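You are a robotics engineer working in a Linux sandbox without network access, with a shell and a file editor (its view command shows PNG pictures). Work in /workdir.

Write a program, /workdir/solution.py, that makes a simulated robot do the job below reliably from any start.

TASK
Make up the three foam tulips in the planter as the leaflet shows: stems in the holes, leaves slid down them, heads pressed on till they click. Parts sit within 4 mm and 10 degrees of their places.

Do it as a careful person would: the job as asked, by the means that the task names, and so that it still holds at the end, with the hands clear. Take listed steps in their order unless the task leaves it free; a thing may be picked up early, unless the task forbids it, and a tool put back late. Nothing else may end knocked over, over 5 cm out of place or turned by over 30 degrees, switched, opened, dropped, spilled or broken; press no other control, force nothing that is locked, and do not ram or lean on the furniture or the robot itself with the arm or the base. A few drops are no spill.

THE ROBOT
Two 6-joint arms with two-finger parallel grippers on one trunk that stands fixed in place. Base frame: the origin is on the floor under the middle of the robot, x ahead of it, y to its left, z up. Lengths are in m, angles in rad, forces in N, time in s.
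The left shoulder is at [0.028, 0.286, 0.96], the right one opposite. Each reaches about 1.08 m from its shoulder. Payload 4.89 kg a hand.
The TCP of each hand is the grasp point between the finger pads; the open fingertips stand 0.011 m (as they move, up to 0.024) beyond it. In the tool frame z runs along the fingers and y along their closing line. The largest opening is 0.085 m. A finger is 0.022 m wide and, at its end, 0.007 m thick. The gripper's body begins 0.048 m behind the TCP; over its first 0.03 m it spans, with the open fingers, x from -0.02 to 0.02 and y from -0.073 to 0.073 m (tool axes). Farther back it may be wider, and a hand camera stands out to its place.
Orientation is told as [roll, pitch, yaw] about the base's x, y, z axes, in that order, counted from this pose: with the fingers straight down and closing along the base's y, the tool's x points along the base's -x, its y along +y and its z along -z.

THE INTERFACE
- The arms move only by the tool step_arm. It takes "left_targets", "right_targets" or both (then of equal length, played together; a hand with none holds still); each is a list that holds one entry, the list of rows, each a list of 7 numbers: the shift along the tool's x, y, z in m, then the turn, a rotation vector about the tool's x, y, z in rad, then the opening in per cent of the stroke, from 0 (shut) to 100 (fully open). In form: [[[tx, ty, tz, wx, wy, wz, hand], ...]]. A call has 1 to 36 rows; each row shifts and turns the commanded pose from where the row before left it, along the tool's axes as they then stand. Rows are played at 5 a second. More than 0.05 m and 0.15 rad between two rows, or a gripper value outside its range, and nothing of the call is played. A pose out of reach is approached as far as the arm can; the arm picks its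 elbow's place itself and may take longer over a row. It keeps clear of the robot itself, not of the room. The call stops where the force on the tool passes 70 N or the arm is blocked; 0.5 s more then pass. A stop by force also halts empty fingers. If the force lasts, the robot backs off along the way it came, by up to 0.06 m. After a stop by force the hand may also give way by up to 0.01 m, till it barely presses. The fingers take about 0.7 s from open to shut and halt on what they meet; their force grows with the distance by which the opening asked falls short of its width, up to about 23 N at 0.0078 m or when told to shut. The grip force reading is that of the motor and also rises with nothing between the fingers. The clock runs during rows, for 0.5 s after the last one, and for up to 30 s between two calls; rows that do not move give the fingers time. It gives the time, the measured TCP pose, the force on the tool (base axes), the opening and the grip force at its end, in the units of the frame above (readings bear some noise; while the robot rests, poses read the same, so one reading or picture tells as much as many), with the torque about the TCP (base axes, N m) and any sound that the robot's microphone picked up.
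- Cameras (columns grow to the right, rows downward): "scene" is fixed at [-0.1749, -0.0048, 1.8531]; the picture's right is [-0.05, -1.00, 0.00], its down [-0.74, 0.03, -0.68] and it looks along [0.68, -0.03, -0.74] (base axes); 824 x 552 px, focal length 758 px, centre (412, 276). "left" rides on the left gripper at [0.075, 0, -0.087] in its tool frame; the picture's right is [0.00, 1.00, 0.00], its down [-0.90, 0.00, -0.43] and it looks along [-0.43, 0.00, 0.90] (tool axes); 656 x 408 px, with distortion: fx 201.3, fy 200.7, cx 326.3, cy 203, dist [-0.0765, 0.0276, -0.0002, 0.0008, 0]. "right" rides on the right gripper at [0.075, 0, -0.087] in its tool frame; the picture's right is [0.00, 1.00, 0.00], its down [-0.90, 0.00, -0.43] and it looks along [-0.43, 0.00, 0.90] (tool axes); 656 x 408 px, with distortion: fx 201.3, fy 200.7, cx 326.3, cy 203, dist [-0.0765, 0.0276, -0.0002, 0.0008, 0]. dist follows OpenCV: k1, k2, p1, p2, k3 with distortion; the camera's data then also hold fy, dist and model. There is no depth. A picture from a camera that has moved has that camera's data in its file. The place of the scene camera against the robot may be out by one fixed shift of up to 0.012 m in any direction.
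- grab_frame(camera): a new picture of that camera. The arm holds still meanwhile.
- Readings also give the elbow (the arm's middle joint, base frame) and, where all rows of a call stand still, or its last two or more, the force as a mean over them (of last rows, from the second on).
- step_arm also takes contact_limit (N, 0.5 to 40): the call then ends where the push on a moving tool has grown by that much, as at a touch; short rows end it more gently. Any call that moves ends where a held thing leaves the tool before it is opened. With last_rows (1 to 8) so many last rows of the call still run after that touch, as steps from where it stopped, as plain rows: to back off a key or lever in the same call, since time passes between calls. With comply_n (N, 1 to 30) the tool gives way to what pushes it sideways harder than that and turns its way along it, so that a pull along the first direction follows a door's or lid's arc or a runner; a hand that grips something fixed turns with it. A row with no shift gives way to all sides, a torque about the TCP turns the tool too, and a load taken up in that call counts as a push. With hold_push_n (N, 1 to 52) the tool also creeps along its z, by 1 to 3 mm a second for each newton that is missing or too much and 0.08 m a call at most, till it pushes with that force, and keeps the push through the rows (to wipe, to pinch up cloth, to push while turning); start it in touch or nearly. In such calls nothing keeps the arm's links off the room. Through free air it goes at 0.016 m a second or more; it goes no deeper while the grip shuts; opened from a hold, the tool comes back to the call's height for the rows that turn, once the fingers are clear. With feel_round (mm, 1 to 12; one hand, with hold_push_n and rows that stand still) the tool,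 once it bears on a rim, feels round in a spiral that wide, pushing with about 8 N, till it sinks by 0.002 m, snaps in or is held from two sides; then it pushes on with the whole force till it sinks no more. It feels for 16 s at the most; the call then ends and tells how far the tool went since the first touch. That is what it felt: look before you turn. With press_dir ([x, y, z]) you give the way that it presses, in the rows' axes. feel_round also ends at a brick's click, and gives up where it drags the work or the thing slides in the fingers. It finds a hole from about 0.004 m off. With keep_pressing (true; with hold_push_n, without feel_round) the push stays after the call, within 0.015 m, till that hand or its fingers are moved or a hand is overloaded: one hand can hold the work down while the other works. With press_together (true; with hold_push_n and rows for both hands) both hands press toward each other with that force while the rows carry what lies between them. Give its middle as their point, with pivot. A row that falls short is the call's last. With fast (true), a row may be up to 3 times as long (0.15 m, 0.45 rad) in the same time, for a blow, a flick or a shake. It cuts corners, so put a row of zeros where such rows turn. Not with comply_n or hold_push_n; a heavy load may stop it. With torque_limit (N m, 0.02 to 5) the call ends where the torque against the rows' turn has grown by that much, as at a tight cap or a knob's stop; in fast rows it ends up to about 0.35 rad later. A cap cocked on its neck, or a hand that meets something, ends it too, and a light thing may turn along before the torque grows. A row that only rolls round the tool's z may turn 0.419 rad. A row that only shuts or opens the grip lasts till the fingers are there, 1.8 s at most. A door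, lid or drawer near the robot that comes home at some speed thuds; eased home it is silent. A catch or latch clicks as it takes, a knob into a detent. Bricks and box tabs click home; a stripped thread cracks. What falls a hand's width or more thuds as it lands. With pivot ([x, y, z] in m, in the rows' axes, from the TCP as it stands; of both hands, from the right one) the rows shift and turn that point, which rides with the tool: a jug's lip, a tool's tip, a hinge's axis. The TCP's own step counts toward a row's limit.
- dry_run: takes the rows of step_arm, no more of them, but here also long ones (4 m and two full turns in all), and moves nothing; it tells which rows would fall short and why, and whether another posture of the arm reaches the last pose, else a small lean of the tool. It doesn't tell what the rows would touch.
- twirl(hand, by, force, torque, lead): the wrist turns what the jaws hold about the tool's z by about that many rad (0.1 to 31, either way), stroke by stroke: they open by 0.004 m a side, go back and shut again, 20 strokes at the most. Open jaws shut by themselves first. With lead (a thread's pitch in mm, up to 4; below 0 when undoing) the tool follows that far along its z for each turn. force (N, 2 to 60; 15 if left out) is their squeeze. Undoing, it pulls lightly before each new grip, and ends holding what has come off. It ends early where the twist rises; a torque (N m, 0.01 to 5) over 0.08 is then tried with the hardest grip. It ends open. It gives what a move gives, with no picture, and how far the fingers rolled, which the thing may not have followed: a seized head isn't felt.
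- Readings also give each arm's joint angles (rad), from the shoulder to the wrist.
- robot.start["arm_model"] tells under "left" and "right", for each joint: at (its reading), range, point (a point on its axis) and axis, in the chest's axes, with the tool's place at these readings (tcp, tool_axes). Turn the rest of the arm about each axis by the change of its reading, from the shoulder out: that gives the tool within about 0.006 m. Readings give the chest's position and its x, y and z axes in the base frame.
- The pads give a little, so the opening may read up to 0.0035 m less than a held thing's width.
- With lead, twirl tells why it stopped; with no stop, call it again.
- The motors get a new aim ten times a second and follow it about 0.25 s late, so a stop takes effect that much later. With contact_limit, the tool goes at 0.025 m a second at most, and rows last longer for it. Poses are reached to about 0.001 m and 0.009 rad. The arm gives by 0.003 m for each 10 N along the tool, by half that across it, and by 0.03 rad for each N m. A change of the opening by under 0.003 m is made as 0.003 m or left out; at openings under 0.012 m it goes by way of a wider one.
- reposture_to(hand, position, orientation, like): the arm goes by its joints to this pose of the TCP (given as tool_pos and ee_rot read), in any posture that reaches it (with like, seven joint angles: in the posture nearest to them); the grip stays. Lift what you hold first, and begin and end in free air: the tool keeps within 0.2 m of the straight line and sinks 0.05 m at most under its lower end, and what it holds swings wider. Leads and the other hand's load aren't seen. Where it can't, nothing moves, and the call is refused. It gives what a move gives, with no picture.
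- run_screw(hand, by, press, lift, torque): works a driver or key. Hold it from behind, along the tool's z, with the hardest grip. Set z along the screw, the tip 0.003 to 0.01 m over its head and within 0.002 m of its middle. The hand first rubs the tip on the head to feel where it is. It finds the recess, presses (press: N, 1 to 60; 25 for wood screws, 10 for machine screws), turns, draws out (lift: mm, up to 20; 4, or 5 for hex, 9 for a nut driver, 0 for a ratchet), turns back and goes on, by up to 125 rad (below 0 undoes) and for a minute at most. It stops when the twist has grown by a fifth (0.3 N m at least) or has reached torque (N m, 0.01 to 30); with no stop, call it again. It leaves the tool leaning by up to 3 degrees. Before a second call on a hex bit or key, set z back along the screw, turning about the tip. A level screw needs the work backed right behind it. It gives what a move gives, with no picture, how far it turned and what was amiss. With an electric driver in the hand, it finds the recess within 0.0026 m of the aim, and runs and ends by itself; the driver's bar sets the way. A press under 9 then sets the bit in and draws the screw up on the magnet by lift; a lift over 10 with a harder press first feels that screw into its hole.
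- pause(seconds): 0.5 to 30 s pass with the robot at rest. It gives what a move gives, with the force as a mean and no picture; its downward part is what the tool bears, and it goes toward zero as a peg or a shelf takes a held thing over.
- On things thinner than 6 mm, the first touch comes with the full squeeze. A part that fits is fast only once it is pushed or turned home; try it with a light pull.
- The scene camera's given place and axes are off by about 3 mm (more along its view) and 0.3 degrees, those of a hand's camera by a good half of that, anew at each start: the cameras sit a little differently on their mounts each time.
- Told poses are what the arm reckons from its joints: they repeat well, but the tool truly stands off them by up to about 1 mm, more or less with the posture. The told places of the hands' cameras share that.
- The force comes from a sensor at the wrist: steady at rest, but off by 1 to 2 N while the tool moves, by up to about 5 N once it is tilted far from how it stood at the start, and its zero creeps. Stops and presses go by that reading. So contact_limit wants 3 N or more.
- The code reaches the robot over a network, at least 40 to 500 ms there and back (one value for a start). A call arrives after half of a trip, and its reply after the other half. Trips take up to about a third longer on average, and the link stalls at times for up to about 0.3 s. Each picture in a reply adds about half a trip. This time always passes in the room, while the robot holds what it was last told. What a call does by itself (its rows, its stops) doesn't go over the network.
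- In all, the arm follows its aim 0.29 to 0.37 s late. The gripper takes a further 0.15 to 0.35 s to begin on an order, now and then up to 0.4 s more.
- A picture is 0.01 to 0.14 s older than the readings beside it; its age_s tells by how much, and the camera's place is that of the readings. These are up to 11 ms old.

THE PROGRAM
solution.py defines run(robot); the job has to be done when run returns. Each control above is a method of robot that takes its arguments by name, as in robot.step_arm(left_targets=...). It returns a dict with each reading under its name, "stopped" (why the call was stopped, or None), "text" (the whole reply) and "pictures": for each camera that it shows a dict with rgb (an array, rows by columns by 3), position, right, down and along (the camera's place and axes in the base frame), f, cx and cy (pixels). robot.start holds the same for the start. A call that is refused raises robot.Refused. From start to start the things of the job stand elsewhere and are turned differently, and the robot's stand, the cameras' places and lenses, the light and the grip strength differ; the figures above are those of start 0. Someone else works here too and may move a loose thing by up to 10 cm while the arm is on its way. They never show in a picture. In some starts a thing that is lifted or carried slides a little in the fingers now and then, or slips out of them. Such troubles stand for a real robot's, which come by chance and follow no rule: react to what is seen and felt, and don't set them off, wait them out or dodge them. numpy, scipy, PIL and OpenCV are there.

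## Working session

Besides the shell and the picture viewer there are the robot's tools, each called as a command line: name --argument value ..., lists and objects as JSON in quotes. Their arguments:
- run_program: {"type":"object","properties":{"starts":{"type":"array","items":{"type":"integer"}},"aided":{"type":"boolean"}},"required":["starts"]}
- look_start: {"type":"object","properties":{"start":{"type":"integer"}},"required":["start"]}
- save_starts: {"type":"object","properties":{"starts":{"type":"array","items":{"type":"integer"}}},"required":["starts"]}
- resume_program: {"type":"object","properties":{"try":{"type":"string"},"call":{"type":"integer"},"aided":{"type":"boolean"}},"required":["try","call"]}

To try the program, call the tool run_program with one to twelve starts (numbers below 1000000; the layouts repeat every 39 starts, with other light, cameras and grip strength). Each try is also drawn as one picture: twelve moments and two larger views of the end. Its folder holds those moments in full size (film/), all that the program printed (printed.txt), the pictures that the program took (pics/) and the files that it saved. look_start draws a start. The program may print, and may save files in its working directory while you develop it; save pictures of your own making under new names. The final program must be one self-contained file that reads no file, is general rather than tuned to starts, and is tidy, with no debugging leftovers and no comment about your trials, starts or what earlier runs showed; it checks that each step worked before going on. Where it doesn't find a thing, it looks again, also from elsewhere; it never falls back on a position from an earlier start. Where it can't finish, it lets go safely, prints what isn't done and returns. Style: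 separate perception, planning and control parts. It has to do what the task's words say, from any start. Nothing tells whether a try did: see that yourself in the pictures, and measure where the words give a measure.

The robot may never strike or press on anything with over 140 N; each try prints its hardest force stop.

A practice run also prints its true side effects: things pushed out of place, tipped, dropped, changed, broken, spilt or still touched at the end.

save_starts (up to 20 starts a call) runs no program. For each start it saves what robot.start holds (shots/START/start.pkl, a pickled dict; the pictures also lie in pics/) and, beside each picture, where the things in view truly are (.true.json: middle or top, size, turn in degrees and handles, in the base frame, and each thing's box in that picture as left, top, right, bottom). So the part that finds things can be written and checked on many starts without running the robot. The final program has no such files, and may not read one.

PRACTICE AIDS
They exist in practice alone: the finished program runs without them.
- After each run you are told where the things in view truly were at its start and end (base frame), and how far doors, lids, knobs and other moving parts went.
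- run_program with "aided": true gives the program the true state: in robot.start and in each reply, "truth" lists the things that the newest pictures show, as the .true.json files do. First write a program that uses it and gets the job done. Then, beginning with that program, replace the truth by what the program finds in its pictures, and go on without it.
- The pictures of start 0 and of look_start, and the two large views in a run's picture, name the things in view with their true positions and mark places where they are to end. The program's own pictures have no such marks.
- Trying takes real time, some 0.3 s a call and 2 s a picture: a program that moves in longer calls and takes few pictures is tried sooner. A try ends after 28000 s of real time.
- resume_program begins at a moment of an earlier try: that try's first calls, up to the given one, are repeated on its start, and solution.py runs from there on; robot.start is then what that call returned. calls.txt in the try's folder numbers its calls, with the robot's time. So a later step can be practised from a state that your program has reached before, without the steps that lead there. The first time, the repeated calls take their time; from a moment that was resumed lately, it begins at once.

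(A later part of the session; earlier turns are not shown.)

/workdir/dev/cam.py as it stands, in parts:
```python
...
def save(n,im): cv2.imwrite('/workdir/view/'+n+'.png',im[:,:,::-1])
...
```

View /workdir/view/a.png

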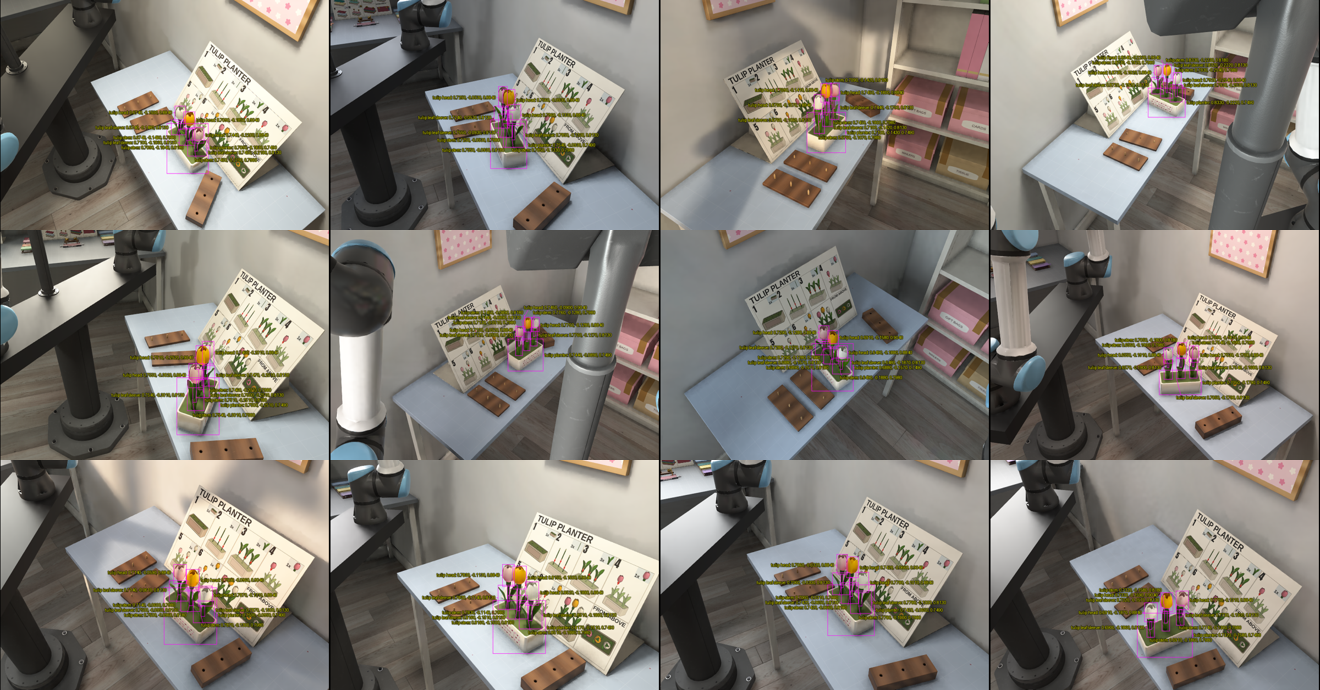

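run_program --starts '[241,242,243,244,247,252,253,255,257,258,261,266]'

```text
start 241: the program ran to its end; ended at 1068 s after 453 calls; force stops 0; side effects: none; picture: runs/046_start241/film.png
truly, at the start (base frame, m): tulip planter middle [0.731, -0.062, 0.749], turned -51.0 degrees; tulip stem middle [0.802, -0.301, 0.796], turned -40.0 degrees; tulip stem middle [0.842, -0.253, 0.796], turned -40.0 degrees; tulip stem middle [0.881, -0.206, 0.796], turned -40.0 degrees; tulip leaf sleeve middle [0.429, 0.146, 0.757], turned -81.0 degrees; tulip leaf sleeve middle [0.595, -0.099, 0.757], turned 137.0 degrees; tulip leaf sleeve middle [0.549, 0.209, 0.729], turned 161.0 degrees; tulip head middle [0.74, -0.204, 0.75], turned -23.0 degrees; tulip head middle [0.547, 0.292, 0.75], turned -104.0 degrees; tulip head middle [0.67, -0.14, 0.75], turned 89.0 degrees; leaf board middle [0.515, 0.084, 0.733], turned -44.0 degrees; flower board middle [0.581, 0.022, 0.73], turned -45.0 degrees
truly, at the end (base frame, m): tulip planter middle [0.731, -0.062, 0.749], turned -51.0 degrees; tulip stem middle [0.7, -0.023, 0.798], turned -22.0 degrees; tulip stem middle [0.763, -0.101, 0.798], turned -29.0 degrees; tulip stem middle [0.731, -0.062, 0.818], turned -20.0 degrees; tulip leaf sleeve middle [0.762, -0.101, 0.813], turned -168.0 degrees; tulip leaf sleeve middle [0.731, -0.062, 0.813], turned -168.0 degrees; tulip leaf sleeve middle [0.7, -0.023, 0.813], turned 16.0 degrees; tulip head middle [0.7, -0.023, 0.884], turned -4.0 degrees; tulip head middle [0.732, -0.063, 0.904], turned -125.0 degrees; tulip head middle [0.763, -0.101, 0.884], turned 94.0 degrees
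The three tulips are made up.

start 242: the program ran to its end; ended at 603 s after 273 calls; force stops 0; side effects: none; picture: runs/046_start242/film.png
truly, at the start (base frame, m): tulip planter middle [0.677, -0.146, 0.749], turned -79.0 degrees; tulip stem middle [0.838, -0.389, 0.796], turned -25.0 degrees; tulip stem middle [0.864, -0.333, 0.796], turned -25.0 degrees; tulip stem middle [0.891, -0.276, 0.796], turned -25.0 degrees; tulip leaf sleeve middle [0.402, 0.051, 0.757], turned -30.0 degrees; tulip leaf sleeve middle [0.524, 0.211, 0.757], turned 22.0 degrees; tulip leaf sleeve middle [0.512, 0.0, 0.767], turned 132.0 degrees; tulip head middle [0.627, 0.153, 0.75], turned 69.0 degrees; tulip head middle [0.817, -0.233, 0.75], turned -72.0 degrees; tulip head middle [0.607, 0.026, 0.76], turned 118.0 degrees; leaflet middle [0.843, -0.002, 0.853], turned -45.0 degrees; flower board middle [0.581, -0.049, 0.73], turned -45.0 degrees; leaf board middle [0.506, 0.026, 0.733], turned -45.0 degrees; stem rack middle [0.863, -0.333, 0.736], turned -25.0 degrees
truly, at the end (base frame, m): tulip planter middle [0.677, -0.146, 0.749], turned -79.0 degrees; tulip stem middle [0.686, -0.195, 0.798], turned -14.0 degrees; tulip stem middle [0.667, -0.097, 0.798], turned -9.0 degrees; tulip stem middle [0.678, -0.146, 0.818], turned -10.0 degrees; tulip leaf sleeve middle [0.668, -0.097, 0.813], turned -18.0 degrees; tulip leaf sleeve middle [0.677, -0.146, 0.813], turned -17.0 degrees; tulip leaf sleeve middle [0.686, -0.195, 0.813], turned -15.0 degrees; tulip head middle [0.666, -0.097, 0.884], turned 56.0 degrees; tulip head middle [0.678, -0.147, 0.904], turned -66.0 degrees; tulip head middle [0.687, -0.195, 0.884], turned 94.0 degrees
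The three tulips are made up.

start 243: the program ran to its end; ended at 1059 s after 392 calls; force stops 0; side effects: none; picture: runs/046_start243/film.png
truly, at the start (base frame, m): tulip planter middle [0.764, -0.195, 0.749], turned -29.0 degrees; tulip stem middle [0.82, -0.373, 0.796], turned -40.0 degrees; tulip stem middle [0.859, -0.325, 0.796], turned -40.0 degrees; tulip stem middle [0.899, -0.277, 0.796], turned -40.0 degrees; tulip leaf sleeve middle [0.431, 0.036, 0.757], turned 94.0 degrees; tulip leaf sleeve middle [0.527, 0.089, 0.757], turned -130.0 degrees; tulip leaf sleeve middle [0.638, 0.106, 0.757], turned -109.0 degrees; tulip head middle [0.679, -0.068, 0.76], turned 40.0 degrees; tulip head middle [0.676, -0.265, 0.75], turned -75.0 degrees; tulip head middle [0.562, -0.18, 0.75], turned 155.0 degrees; leaf board middle [0.542, -0.01, 0.733], turned -45.0 degrees; flower board middle [0.616, -0.084, 0.73], turned -45.0 degrees; leaflet middle [0.876, -0.059, 0.853], turned -45.0 degrees; stem rack middle [0.858, -0.325, 0.736], turned -40.0 degrees
truly, at the end (base frame, m): tulip planter middle [0.764, -0.195, 0.749], turned -29.0 degrees; tulip stem middle [0.809, -0.22, 0.798], turned -36.0 degrees; tulip stem middle [0.721, -0.171, 0.798], turned -29.0 degrees; tulip stem middle [0.765, -0.196, 0.818], turned -42.0 degrees; tulip leaf sleeve middle [0.809, -0.219, 0.813], turned 37.0 degrees; tulip leaf sleeve middle [0.765, -0.195, 0.813], turned -147.0 degrees; tulip leaf sleeve middle [0.72, -0.171, 0.813], turned 38.0 degrees; tulip head middle [0.721, -0.171, 0.884], turned 15.0 degrees; tulip head middle [0.766, -0.197, 0.904], turned -77.0 degrees; tulip head middle [0.809, -0.221, 0.884], turned 152.0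 degrees
Setback: a move was stopped in row 26 (right hand): the held thing left the tool
Setback: the leaf part is not in the hand
The three tulips are made up.

start 244: the program ran to its end; ended at 1131 s after 485 calls; force stops 0; side effects: none; picture: runs/046_start244/film.png
truly, at the start (base frame, m): tulip planter middle [0.81, -0.226, 0.749], turned 166.0 degrees; tulip stem middle [0.902, -0.393, 0.796], turned -29.0 degrees; tulip stem middle [0.932, -0.339, 0.796], turned -29.0 degrees; tulip stem middle [0.961, -0.284, 0.796], turned -29.0 degrees; tulip leaf sleeve middle [0.478, 0.11, 0.757], turned 92.0 degrees; tulip leaf sleeve middle [0.669, 0.115, 0.757], turned -162.0 degrees; tulip leaf sleeve middle [0.502, -0.032, 0.757], turned 114.0 degrees; tulip head middle [0.737, 0.191, 0.75], turned -179.0 degrees; tulip head middle [0.639, -0.098, 0.76], turned 118.0 degrees; tulip head middle [0.566, 0.157, 0.75], turned 83.0 degrees; leaf board middle [0.577, 0.025, 0.733], turned -45.0 degrees; flower board middle [0.669, -0.083, 0.73], turned -45.0 degrees; stem rack middle [0.93, -0.338, 0.736], turned -29.0 degrees
truly, at the end (base frame, m): tulip planter middle [0.81, -0.226, 0.749], turned 166.0 degrees; tulip stem middle [0.858, -0.238, 0.798], turned -18.0 degrees; tulip stem middle [0.761, -0.214, 0.798], turned -19.0 degrees; tulip stem middle [0.811, -0.227, 0.818], turned -31.0 degrees; tulip leaf sleeve middle [0.81, -0.226, 0.813], turned 54.0 degrees; tulip leaf sleeve middle [0.761, -0.214, 0.813], turned -127.0 degrees; tulip leaf sleeve middle [0.858, -0.238, 0.813], turned -128.0 degrees; tulip head middle [0.857, -0.238, 0.884], turned -165.0 degrees; tulip head middle [0.811, -0.227, 0.904], turned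 72.0 degrees; tulip head middle [0.76, -0.213, 0.884], turned 57.0 degrees
Setback: the pink part is no longer where it was
The three tulips are made up.

start 247: the program ran to its end; ended at 747 s after 314 calls; force stops 0; side effects: none; picture: runs/046_start247/film.png
truly, at the start (base frame, m): tulip planter middle [0.784, -0.118, 0.749], turned -43.0 degrees; tulip stem middle [0.9, -0.402, 0.796], turned -37.0 degrees; tulip stem middle [0.938, -0.353, 0.796], turned -37.0 degrees; tulip stem middle [0.975, -0.304, 0.796], turned -37.0 degrees; tulip leaf sleeve middle [0.749, -0.202, 0.757], turned -179.0 degrees; tulip leaf sleeve middle [0.433, 0.034, 0.757], turned -41.0 degrees; tulip leaf sleeve middle [0.532, 0.008, 0.767], turned -59.0 degrees; tulip head middle [0.88, -0.21, 0.75], turned 39.0 degrees; tulip head middle [0.541, 0.139, 0.75], turned -121.0 degrees; tulip head middle [0.666, 0.132, 0.75], turned -5.0 degrees; leaf board middle [0.577, 0.025, 0.733], turned -45.0 degrees; flower board middle [0.651, -0.049, 0.73], turned -45.0 degrees
truly, at the end (base frame, m): tulip planter middle [0.784, -0.118, 0.749], turned -43.0 degrees; tulip stem middle [0.747, -0.084, 0.798], turned -14.0 degrees; tulip stem middle [0.819, -0.152, 0.798], turned -31.0 degrees; tulip stem middle [0.784, -0.118, 0.818], turned -31.0 degrees; tulip leaf sleeve middle [0.747, -0.084, 0.813], turned -159.0 degrees; tulip leaf sleeve middle [0.784, -0.118, 0.813], turned 23.0 degrees; tulip leaf sleeve middle [0.82, -0.151, 0.813], turned -160.0 degrees; tulip head middle [0.747, -0.085, 0.884], turned 133.0 degrees; tulip head middle [0.785, -0.118, 0.904], turned -126.0 degrees; tulip head middle [0.818, -0.152, 0.884], turned -24.0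 degrees
Setback: the pink part is no longer where it was
The three tulips are made up.

start 252: the program ran to its end; ended at 712 s after 304 calls; force stops 0; side effects: none; picture: runs/046_start252/film.png
truly, at the start (base frame, m): tulip planter middle [0.745, -0.227, 0.749], turned 12.0 degrees; tulip stem middle [0.826, -0.387, 0.796], turned -65.0 degrees; tulip stem middle [0.882, -0.361, 0.796], turned -65.0 degrees; tulip stem middle [0.938, -0.335, 0.796], turned -65.0 degrees; tulip leaf sleeve middle [0.607, 0.161, 0.757], turned -112.0 degrees; tulip leaf sleeve middle [0.41, 0.036, 0.757], turned 22.0 degrees; tulip leaf sleeve middle [0.496, 0.023, 0.767], turned 71.0 degrees; tulip head middle [0.624, -0.185, 0.75], turned -11.0 degrees; tulip head middle [0.663, -0.108, 0.75], turned 163.0 degrees; tulip head middle [0.429, 0.118, 0.75], turned -21.0 degrees; leaf board middle [0.506, 0.026, 0.733], turned -45.0 degrees; flower board middle [0.581, -0.049, 0.73], turned -45.0 degrees; leaflet middle [0.864, -0.023, 0.853], turned -45.0 degrees
truly, at the end (base frame, m): tulip planter middle [0.745, -0.227, 0.749], turned 12.0 degrees; tulip stem middle [0.696, -0.237, 0.798], turned -34.0 degrees; tulip stem middle [0.794, -0.217, 0.798], turned -61.0 degrees; tulip stem middle [0.744, -0.227, 0.818], turned -54.0 degrees; tulip leaf sleeve middle [0.696, -0.236, 0.813], turned 78.0 degrees; tulip leaf sleeve middle [0.745, -0.227, 0.813], turned 76.0 degrees; tulip leaf sleeve middle [0.794, -0.217, 0.813], turned 74.0 degrees; tulip head middle [0.695, -0.236, 0.884], turned -26.0 degrees; tulip head middle [0.743, -0.227, 0.904], turned -170.0 degrees; tulip head middle [0.795, -0.218, 0.884], turned -56.0 degrees
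The three tulips are made up.

start 253: the program ran to its end; ended at 858 s after 342 calls; force stops 0; side effects: none; picture: runs/046_start253/film.png
truly, at the start (base frame, m): tulip planter middle [0.516, -0.63, 0.749], turned -84.0 degrees; tulip stem middle [0.413, -0.847, 0.796], turned -64.0 degrees; tulip stem middle [0.469, -0.82, 0.796], turned -64.0 degrees; tulip stem middle [0.524, -0.793, 0.796], turned -64.0 degrees; tulip leaf sleeve middle [0.709, -0.285, 0.757], turned 67.0 degrees; tulip leaf sleeve middle [0.609, -0.178, 0.757], turned 69.0 degrees; tulip leaf sleeve middle [0.501, -0.209, 0.757], turned -118.0 degrees; tulip head middle [0.465, -0.487, 0.75], turned -45.0 degrees; tulip head middle [0.39, -0.553, 0.75], turned -5.0 degrees; tulip head middle [0.396, -0.49, 0.75], turned 59.0 degrees; stem rack middle [0.467, -0.819, 0.736], turned -64.0 degrees; leaf board middle [0.476, -0.29, 0.733], turned -90.0 degrees
truly, at the end (base frame, m): tulip planter middle [0.516, -0.63, 0.749], turned -84.0 degrees; tulip stem middle [0.521, -0.68, 0.798], turned -48.0 degrees; tulip stem middle [0.517, -0.629, 0.818], turned -49.0 degrees; tulip stem middle [0.511, -0.58, 0.798], turned -49.0 degrees; tulip leaf sleeve middle [0.521, -0.679, 0.813], turned -20.0 degrees; tulip leaf sleeve middle [0.516, -0.629, 0.813], turned -15.0 degrees; tulip leaf sleeve middle [0.51, -0.58, 0.813], turned 160.0 degrees; tulip head middle [0.511, -0.581, 0.884], turned -54.0 degrees; tulip head middle [0.518, -0.629, 0.904], turned 36.0 degrees; tulip head middle [0.522, -0.68, 0.884], turned 52.0 degrees
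The three tulips are made up.

start 255: the program ran to its end; ended at 1049 s after 374 calls; force stops 0; side effects: none; picture: runs/046_start255/film.png
truly, at the start (base frame, m): tulip planter middle [0.621, 0.489, 0.749], turned 2.0 degrees; tulip stem middle [0.862, 0.474, 0.796], turned -13.0 degrees; tulip stem middle [0.877, 0.534, 0.796], turned -13.0 degrees; tulip stem middle [0.891, 0.595, 0.796], turned -13.0 degrees; tulip leaf sleeve middle [0.334, 0.555, 0.767], turned 7.0 degrees; tulip leaf sleeve middle [0.226, 0.513, 0.757], turned -67.0 degrees; tulip leaf sleeve middle [0.33, 0.364, 0.757], turned -172.0 degrees; tulip head middle [0.252, 0.622, 0.75], turned -138.0 degrees; tulip head middle [0.758, 0.453, 0.75], turned 64.0 degrees; tulip head middle [0.329, 0.645, 0.75], turned 26.0 degrees; leaf board middle [0.34, 0.476, 0.733], turned 0.0 degrees; flower board middle [0.445, 0.476, 0.73], turned 0.0 degrees; leaflet middle [0.587, 0.682, 0.853], turned 1.0 degrees
truly, at the end (base frame, m): tulip planter middle [0.621, 0.489, 0.749], turned 2.0 degrees; tulip stem middle [0.67, 0.49, 0.798], turned -14.0 degrees; tulip stem middle [0.622, 0.489, 0.818], turned -2.0 degrees; tulip stem middle [0.571, 0.487, 0.798], turned -22.0 degrees; tulip leaf sleeve middle [0.571, 0.487, 0.813], turned -114.0 degrees; tulip leaf sleeve middle [0.67, 0.49, 0.813], turned -112.0 degrees; tulip leaf sleeve middle [0.621, 0.489, 0.813], turned 63.0 degrees; tulip head middle [0.573, 0.486, 0.884], turned 164.0 degrees; tulip head middle [0.622, 0.489, 0.904], turned 92.0 degrees; tulip head middle [0.669, 0.49, 0.884], turned -40.0 degrees
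The three tulips are made up.

start 257: the program ran to its end; ended at 910 s after 390 calls; force stops 0; side effects: none; picture: runs/046_start257/film.png
truly, at the start (base frame, m): tulip planter middle [0.523, -0.691, 0.749], turned -177.0 degrees; tulip stem middle [0.506, -0.817, 0.796], turned -90.0 degrees; tulip stem middle [0.568, -0.817, 0.796], turned -90.0 degrees; tulip stem middle [0.63, -0.817, 0.796], turned -90.0 degrees; tulip leaf sleeve middle [0.501, -0.266, 0.767], turned 48.0 degrees; tulip leaf sleeve middle [0.562, -0.524, 0.757], turned 75.0 degrees; tulip leaf sleeve middle [0.453, -0.204, 0.757], turned -165.0 degrees; tulip head middle [0.696, -0.277, 0.75], turned 127.0 degrees; tulip head middle [0.463, -0.515, 0.75], turned -124.0 degrees; tulip head middle [0.45, -0.446, 0.75], turned -176.0 degrees; flower board middle [0.526, -0.395, 0.73], turned -90.0 degrees; leaf board middle [0.526, -0.29, 0.733], turned -90.0 degrees; leaflet middle [0.731, -0.542, 0.853], turned -92.0 degrees
truly, at the end (base frame, m): tulip planter middle [0.523, -0.691, 0.749], turned -177.0 degrees; tulip stem middle [0.474, -0.694, 0.798], turned -78.0 degrees; tulip stem middle [0.523, -0.69, 0.818], turned -89.0 degrees; tulip stem middle [0.574, -0.688, 0.798], turned -72.0 degrees; tulip leaf sleeve middle [0.474, -0.693, 0.813], turned -111.0 degrees; tulip leaf sleeve middle [0.573, -0.688, 0.813], turned 65.0 degrees; tulip leaf sleeve middle [0.523, -0.69, 0.813], turned 63.0 degrees; tulip head middle [0.574, -0.689, 0.884], turned -128.0 degrees; tulip head middle [0.522, -0.69, 0.904], turned -89.0 degrees; tulip head middle [0.474, -0.694, 0.884], turned 157.0 degrees
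Setback: a move was stopped in row 12 (right hand): the held thing left the tool
Setback: the pink part is not in the hand
The three tulips are made up.

start 258: the program ran to its end; ended at 1070 s after 428 calls; force stops 0; side effects: leaves on the floor; picture: runs/046_start258/film.png
truly, at the start (base frame, m): tulip planter middle [0.81, -0.169, 0.749], turned -39.0 degrees; tulip stem middle [0.882, -0.375, 0.796], turned -32.0 degrees; tulip stem middle [0.914, -0.322, 0.796], turned -32.0 degrees; tulip stem middle [0.947, -0.27, 0.796], turned -32.0 degrees; tulip leaf sleeve middle [0.446, 0.053, 0.757], turned 98.0 degrees; tulip leaf sleeve middle [0.528, 0.082, 0.739], turned -45.0 degrees; tulip leaf sleeve middle [0.643, 0.13, 0.757], turned 99.0 degrees; tulip head middle [0.577, -0.084, 0.76], turned -118.0 degrees; tulip head middle [0.667, 0.0, 0.76], turned 176.0 degrees; tulip head middle [0.7, -0.201, 0.75], turned 89.0 degrees; leaf board middle [0.577, 0.025, 0.733], turned -45.0 degrees; flower board middle [0.634, -0.054, 0.73], turned -43.0 degrees; leaflet middle [0.911, -0.008, 0.853], turned -45.0 degrees
truly, at the end (base frame, m): tulip planter middle [0.81, -0.169, 0.749], turned -39.0 degrees; tulip stem middle [0.772, -0.137, 0.798], turned -14.0 degrees; tulip stem middle [0.849, -0.2, 0.798], turned -24.0 degrees; tulip stem middle [0.809, -0.17, 0.818], turned -32.0 degrees; tulip leaf sleeve middle [0.529, -0.059, 0.009], turned -114.0 degrees; tulip leaf sleeve middle [0.772, -0.137, 0.813], turned -153.0 degrees; tulip leaf sleeve middle [0.81, -0.169, 0.813], turned -154.0 degrees; tulip head middle [0.577, -0.084, 0.76], turned -118.0 degrees; tulip head middle [0.667, 0.0, 0.76], turned 176.0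 degrees; tulip head middle [0.7, -0.201, 0.75], turned 89.0 degrees
Setback: the leaf part does not show in its place
Setback: no leaf part is to be seen
Setback: no leaf part is to be seen
Setback: no leaf part is to be seen
Setback: no leaf part is to be seen
Setback: no leaf part is to be seen
Setback: no leaf part is to be seen
Setback: no leaf part is to be seen
Setback: no leaf part is to be seen
Setback: no leaf part is to be seen
Setback: no leaf part is to be seen
Setback: no leaf part is to be seen
Setback: no leaf part is to be seen
Setback: no leaf part is to be seen
Setback: no leaf part is to be seen
Stopping: no more progress is being made
Not done: the leaf of tulip 3 is not fitted; the pink head of tulip 1 is not fitted; the white head of tulip 3 is not fitted; the yellow head of tulip 2 is not fitted.

start 261: the program ran to its end; ended at 901 s after 389 calls; force stops 0; side effects: none; picture: runs/046_start261/film.png
truly, at the start (base frame, m): tulip planter middle [0.801, -0.252, 0.749], turned -144.0 degrees; tulip stem middle [0.85, -0.381, 0.796], turned -60.0 degrees; tulip stem middle [0.903, -0.35, 0.796], turned -60.0 degrees; tulip stem middle [0.957, -0.319, 0.796], turned -60.0 degrees; tulip leaf sleeve middle [0.65, -0.21, 0.757], turned -85.0 degrees; tulip leaf sleeve middle [0.524, 0.014, 0.767], turned -31.0 degrees; tulip leaf sleeve middle [0.572, 0.186, 0.757], turned -51.0 degrees; tulip head middle [0.667, -0.083, 0.75], turned 151.0 degrees; tulip head middle [0.373, 0.081, 0.75], turned -147.0 degrees; tulip head middle [0.75, -0.163, 0.75], turned -110.0 degrees; leaf board middle [0.506, 0.026, 0.733], turned -45.0 degrees; flower board middle [0.581, -0.049, 0.73], turned -45.0 degrees; stem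 rack middle [0.902, -0.349, 0.736], turned -60.0 degrees; leaflet middle [0.841, -0.008, 0.853], turned -45.0 degrees
truly, at the end (base frame, m): tulip planter middle [0.801, -0.252, 0.749], turned -144.0 degrees; tulip stem middle [0.761, -0.282, 0.798], turned -53.0 degrees; tulip stem middle [0.841, -0.223, 0.798], turned -43.0 degrees; tulip stem middle [0.802, -0.252, 0.818], turned -47.0 degrees; tulip leaf sleeve middle [0.801, -0.252, 0.813], turned -78.0 degrees; tulip leaf sleeve middle [0.761, -0.281, 0.813], turned 96.0 degrees; tulip leaf sleeve middle [0.842, -0.223, 0.813], turned -80.0 degrees; tulip head middle [0.84, -0.224, 0.884], turned 144.0 degrees; tulip head middle [0.803, -0.253, 0.904], turned 170.0 degrees; tulip head middle [0.762, -0.282, 0.884], turned -122.0 degrees
The three tulips are made up.

start 266: the program ran to its end; ended at 590 s after 262 calls; force stops 0; side effects: none; picture: runs/046_start266/film.png
truly, at the start (base frame, m): tulip planter middle [0.762, -0.25, 0.749], turned -162.0 degrees; tulip stem middle [0.834, -0.379, 0.796], turned -70.0 degrees; tulip stem middle [0.892, -0.358, 0.796], turned -70.0 degrees; tulip stem middle [0.951, -0.336, 0.796], turned -70.0 degrees; tulip leaf sleeve middle [0.681, -0.189, 0.757], turned -145.0 degrees; tulip leaf sleeve middle [0.645, 0.184, 0.757], turned -3.0 degrees; tulip leaf sleeve middle [0.506, 0.038, 0.767], turned 71.0 degrees; tulip head middle [0.64, -0.101, 0.75], turned 86.0 degrees; tulip head middle [0.389, 0.059, 0.75], turned -172.0 degrees; tulip head middle [0.529, 0.158, 0.75], turned 130.0 degrees; leaf board middle [0.497, 0.012, 0.733], turned -45.0 degrees; flower board middle [0.581, -0.049, 0.73], turned -45.0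 degrees; leaflet middle [0.84, -0.004, 0.853], turned -45.0 degrees; stem rack middle [0.891, -0.357, 0.736], turned -70.0 degrees
truly, at the end (base frame, m): tulip planter middle [0.762, -0.25, 0.749], turned -162.0 degrees; tulip stem middle [0.809, -0.235, 0.798], turned -52.0 degrees; tulip stem middle [0.714, -0.266, 0.798], turned -58.0 degrees; tulip stem middle [0.763, -0.251, 0.818], turned -63.0 degrees; tulip leaf sleeve middle [0.715, -0.265, 0.813], turned 80.0 degrees; tulip leaf sleeve middle [0.81, -0.234, 0.813], turned -95.0 degrees; tulip leaf sleeve middle [0.762, -0.25, 0.813], turned 84.0 degrees; tulip head middle [0.808, -0.235, 0.884], turned 77.0 degrees; tulip head middle [0.763, -0.251, 0.904], turned 152.0 degrees; tulip head middle [0.713, -0.265, 0.884], turned 86.0 degrees
The three tulips are made up.
```

```bash
cd /workdir; cmp solution.py dev/final_045.py && echo same; ls runs/046_start258 runs/046_start258/film; cat runs/046_start258/printed.txt; tail -60 runs/046_start258/calls.txt
```

```text
same
runs/046_start258:
calls.txt
film
film.png
pics
printed.txt
solution.py

runs/046_start258/film:
00_0s.png
01_39s.png
02_90s.png
03_115s.png
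04_166s.png
05_239s.png
06_346s.png
07_492s.png
08_683s.png
09_809s.png
10_960s.png
11_1070s.png
Setback: the leaf part does not show in its place
Setback: no leaf part is to be seen
Setback: no leaf part is to be seen
Setback: no leaf part is to be seen
Setback: no leaf part is to be seen
Setback: no leaf part is to be seen
Setback: no leaf part is to be seen
Setback: no leaf part is to be seen
Setback: no leaf part is to be seen
Setback: no leaf part is to be seen
Setback: no leaf part is to be seen
Setback: no leaf part is to be seen
Setback: no leaf part is to be seen
Setback: no leaf part is to be seen
Setback: no leaf part is to be seen
Stopping: no more progress is being made
Not done: the leaf of tulip 3 is not fitted; the pink head of tulip 1 is not fitted; the white head of tulip 3 is not fitted; the yellow head of tulip 2 is not fitted.
369 896.7 s grab_frame
370 909.5 s step_arm
371 914.6 s step_arm
372 914.7 s grab_frame
373 917.7 s step_arm
374 917.8 s grab_frame
375 920.7 s step_arm
376 920.8 s grab_frame
377 923.7 s step_arm
378 923.8 s grab_frame
379 926.7 s step_arm
380 926.8 s grab_frame
381 932.2 s step_arm
382 932.3 s grab_frame
383 937.9 s step_arm
384 938.0 s grab_frame
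385 941.1 s step_arm
386 941.2 s grab_frame
387 946.0 s step_arm
388 946.1 s grab_frame
389 959.7 s step_arm
390 966.0 s step_arm
391 966.1 s grab_frame
392 969.0 s step_arm
393 969.1 s grab_frame
394 972.0 s step_arm
395 972.0 s grab_frame
396 975.0 s step_arm
397 975.1 s grab_frame
398 978.0 s step_arm
399 978.1 s grab_frame
400 983.3 s step_arm
401 983.4 s grab_frame
402 989.0 s step_arm
403 989.1 s grab_frame
404 992.2 s step_arm
405 992.3 s grab_frame
406 997.1 s step_arm
407 997.2 s grab_frame
408 1011.3 s step_arm
409 1016.4 s step_arm
410 1016.5 s grab_frame
411 1019.4 s step_arm
412 1019.7 s grab_frame
413 1022.6 s step_arm
414 1022.7 s grab_frame
415 1025.6 s step_arm
416 1025.7 s grab_frame
417 1028.6 s step_arm
418 1028.7 s grab_frame
419 1035.3 s step_arm
420 1035.4 s grab_frame
421 1040.8 s step_arm
422 1040.8 s grab_frame
423 1044.0 s step_arm
424 1044.1 s grab_frame
425 1048.9 s step_arm
426 1049.0 s grab_frame
427 1066.4 s step_arm
428 1069.8 s step_arm
```

View /workdir/runs/046_start258/film.png

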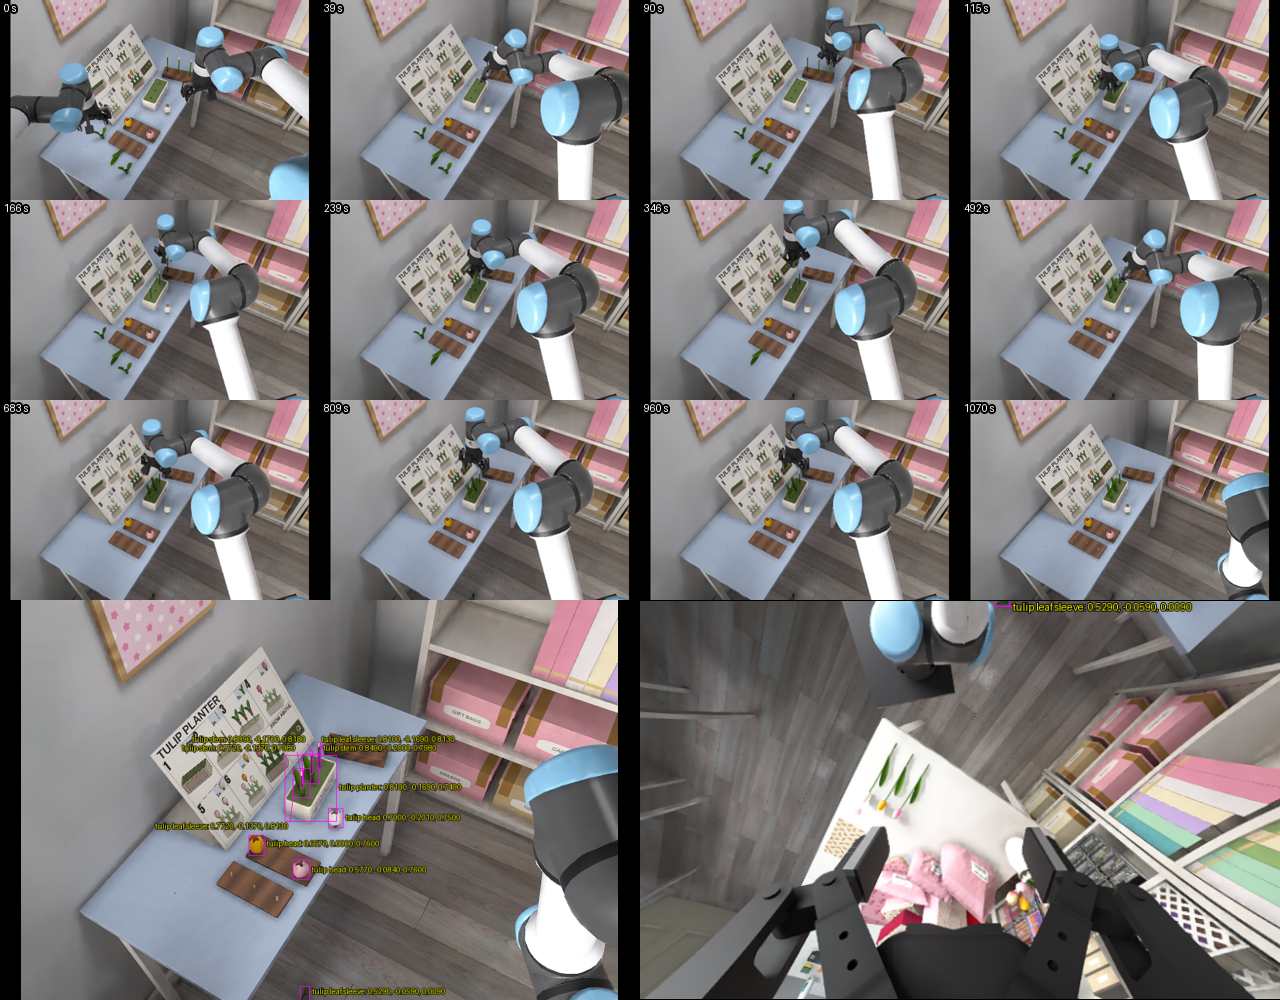

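```bash
cd /workdir; awk '$2>340 && $2<560' runs/046_start258/calls.txt | tr '\n' ';'; echo; ls runs/046_start258/pics | grep png | tr '\n' ' '; wc -l solution.py; ls src dev
```

```text
146 345.6 s step_arm;147 347.1 s step_arm;148 347.2 s grab_frame;149 350.0 s step_arm;150 350.1 s grab_frame;151 352.3 s step_arm;152 354.9 s step_arm;153 358.1 s step_arm;154 359.6 s step_arm;155 361.4 s step_arm;156 361.5 s grab_frame;157 368.0 s step_arm;158 368.1 s grab_frame;159 369.3 s step_arm;160 373.1 s step_arm;161 374.2 s step_arm;162 375.4 s step_arm;163 376.6 s step_arm;164 378.7 s step_arm;165 381.5 s step_arm;166 383.2 s step_arm;167 383.4 s grab_frame;168 391.8 s step_arm;169 395.9 s step_arm;170 396.1 s grab_frame;171 398.9 s step_arm;172 399.0 s grab_frame;173 401.4 s step_arm;174 403.9 s step_arm;175 407.1 s step_arm;176 408.6 s step_arm;177 410.4 s step_arm;178 410.5 s grab_frame;179 413.2 s step_arm;180 415.0 s step_arm;181 418.7 s step_arm;182 418.8 s grab_frame;183 421.6 s step_arm;184 421.7 s grab_frame;185 424.6 s step_arm;186 424.7 s grab_frame;187 427.6 s step_arm;188 427.9 s grab_frame;189 430.8 s step_arm;190 430.9 s grab_frame;191 437.5 s step_arm;192 437.6 s grab_frame;193 442.9 s step_arm;194 443.0 s grab_frame;195 446.2 s step_arm;196 446.3 s grab_frame;197 451.0 s step_arm;198 451.1 s grab_frame;199 463.8 s step_arm;200 468.9 s step_arm;201 469.0 s grab_frame;202 472.1 s step_arm;203 472.2 s grab_frame;204 475.1 s step_arm;205 475.1 s grab_frame;206 478.1 s step_arm;207 478.1 s grab_frame;208 481.0 s step_arm;209 481.1 s grab_frame;210 486.6 s step_arm;211 486.7 s grab_frame;212 492.0 s step_arm;213 492.1 s grab_frame;214 495.3 s step_arm;215 495.4 s grab_frame;216 500.1 s step_arm;217 500.2 s grab_frame;218 512.5 s step_arm;219 518.8 s step_arm;220 518.9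 s grab_frame;221 521.7 s step_arm;222 521.8 s grab_frame;223 524.7 s step_arm;224 524.8 s grab_frame;225 527.7 s step_arm;226 527.8 s grab_frame;227 530.7 s step_arm;228 530.8 s grab_frame;229 536.0 s step_arm;230 536.0 s grab_frame;231 541.6 s step_arm;232 541.7 s grab_frame;233 544.9 s step_arm;234 545.0 s grab_frame;235 549.7 s step_arm;236 549.8 s grab_frame;
000_left.png 000_right.png 000_scene.png 006_right.png 008_right.png 011_right.png 013_right.png 016_right.png 019_right.png 022_right.png 024_right.png 027_right.png 030_right.png 033_right.png 038_right.png 046_right.png 049_right.png 051_right.png 060_right.png 063_right.png 072_right.png 075_right.png 077_right.png 089_right.png 091_right.png 098_right.png 101_right.png 103_right.png 111_right.png 115_right.png 124_right.png 128_right.png 130_right.png 138_right.png 145_right.png 147_right.png 149_right.png 151_right.png 153_right.png 156_right.png 158_right.png 160_right.png 163_right.png 166_right.png 168_right.png 172_right.png 178_right.png 182_right.png 184_right.png 190_right.png 193_right.png 202_right.png 206_right.png 208_right.png 214_right.png 219_right.png 221_right.png 223_right.png 225_right.png 227_right.png 230_right.png 232_right.png 234_right.png 236_right.png 240_right.png 242_right.png 244_right.png 246_right.png 248_right.png 250_right.png 253_right.png 255_right.png 257_right.png 261_right.png 263_right.png 265_right.png 267_right.png 269_right.png 271_right.png 273_right.png 275_right.png 278_right.png 281_right.png 283_right.png 285_right.png 287_right.png 290_right.png 292_right.png 294_right.png 296_right.png 298_right.png 302_right.png 304_right.png 306_right.png 308_right.png 310_right.png 312_right.png 314_right.png 316_right.png 319_right.png 322_right.png 324_right.png 326_right.png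 328_right.png 330_right.png 333_right.png 335_right.png 337_right.png 339_right.png 342_right.png 344_right.png 347_right.png 349_right.png 351_right.png 353_right.png 355_right.png 357_right.png 359_right.png 363_right.png 365_right.png 367_right.png 369_right.png 371_right.png 373_right.png 375_right.png 377_right.png 379_right.png 383_right.png 385_right.png 387_right.png 389_right.png 391_right.png 393_right.png 395_right.png 397_right.png 399_right.png 403_right.png 405_right.png 407_right.png 409_right.png 411_right.png 413_right.png 415_right.png 417_right.png 419_right.png 423_right.png 425_right.png 427_right.png 429_right.png 431_right.png 433_right.png 435_right.png 437_right.png 439_right.png 443_right.png 445_right.png 447_right.png 449_right.png 451_right.png 453_right.png 455_right.png 457_right.png 459_right.png 463_right.png 465_right.png 467_right.png 469_right.png 471_right.png 473_right.png 475_right.png 477_right.png 479_right.png 2194 solution.py
dev:
base.py
build.sh
cal7.npy
cam.py
col.py
e1.py
e2.py
e3.py
e4.py
e5.py
e6.py
e7.py
e8.py
e9.py
ed.py
edit1.py
edit2.py
edit3.py
exp1.py
final_027.py
final_029.py
final_039.py
final_042.py
final_045.py
grips.py
held.pkl
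heldres.pkl
kin.py
lib.py
mkexp.py
mkheld.py
moves.py
rec.py
sheet.py
shim.py
slides.py
solution_031.py
summ.sh
t1.py
t10.py
t100.py
t101.py
t102.py
t11.py
t12.py
t13.py
t14.py
t15.py
t16.py
t17.py
t18.py
t19.py
t2.py
t20.py
t21.py
t22.py
t23.py
t24.py
t25.py
t26.py
t27.py
t28.py
t29.py
t3.py
t30.py
t31.py
t32.py
t33.py
t34.py
t35.py
t36.py
t37.py
t38.py
t39.py
t4.py
t40.py
t41.py
t42.py
t43.py
t44.py
t45.py
t46.py
t47.py
t48.py
t49.py
t5.py
t50.py
t51.py
t52.py
t53.py
t54.py
t6.py
t60.py
t61.py
t62.py
t63.py
t64.py
t65.py
t66.py
t67.py
t7.py
t70.py
t71.py
t72.py
t73.py
t74.py
t75.py
t76.py
t77.py
t78.py
t79.py
t8.py
t80.py
t81.py
t82.py
t83.py
t9.py
t90.py
t91.py
t92.py
t93.py
t94.py
t95.py
t96.pkl
t96.py
t97.py
t98.py
t99.py
test_drag.py
truth.py
unused.py

src:
1_geometry.py
2_kit.py
3_perception.py
4_planning.py
5_control.py
6_job.py
```

```bash
cd /workdir; python3 - <<'E'
from PIL import Image, ImageDraw
ids=[158,160,163,166,168,172,178,182,184,190,193,202]
W,H=656,408
S=Image.new('RGB',(W*3,H*4))
for k,i in enumerate(ids):
    im=Image.open(f'runs/046_start258/pics/{i:03d}_right.png').convert('RGB')
    ImageDraw.Draw(im).text((5,5),str(i),fill=(255,255,0))
    S.paste(im,((k%3)*W,(k//3)*H))
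S.save('/tmp/s258.png')
E
grep -n "does not show in its place" -r src
```

```text
src/6_job.py:456:                    raise Setback(f'the {load.name} part does not show in its place')
```

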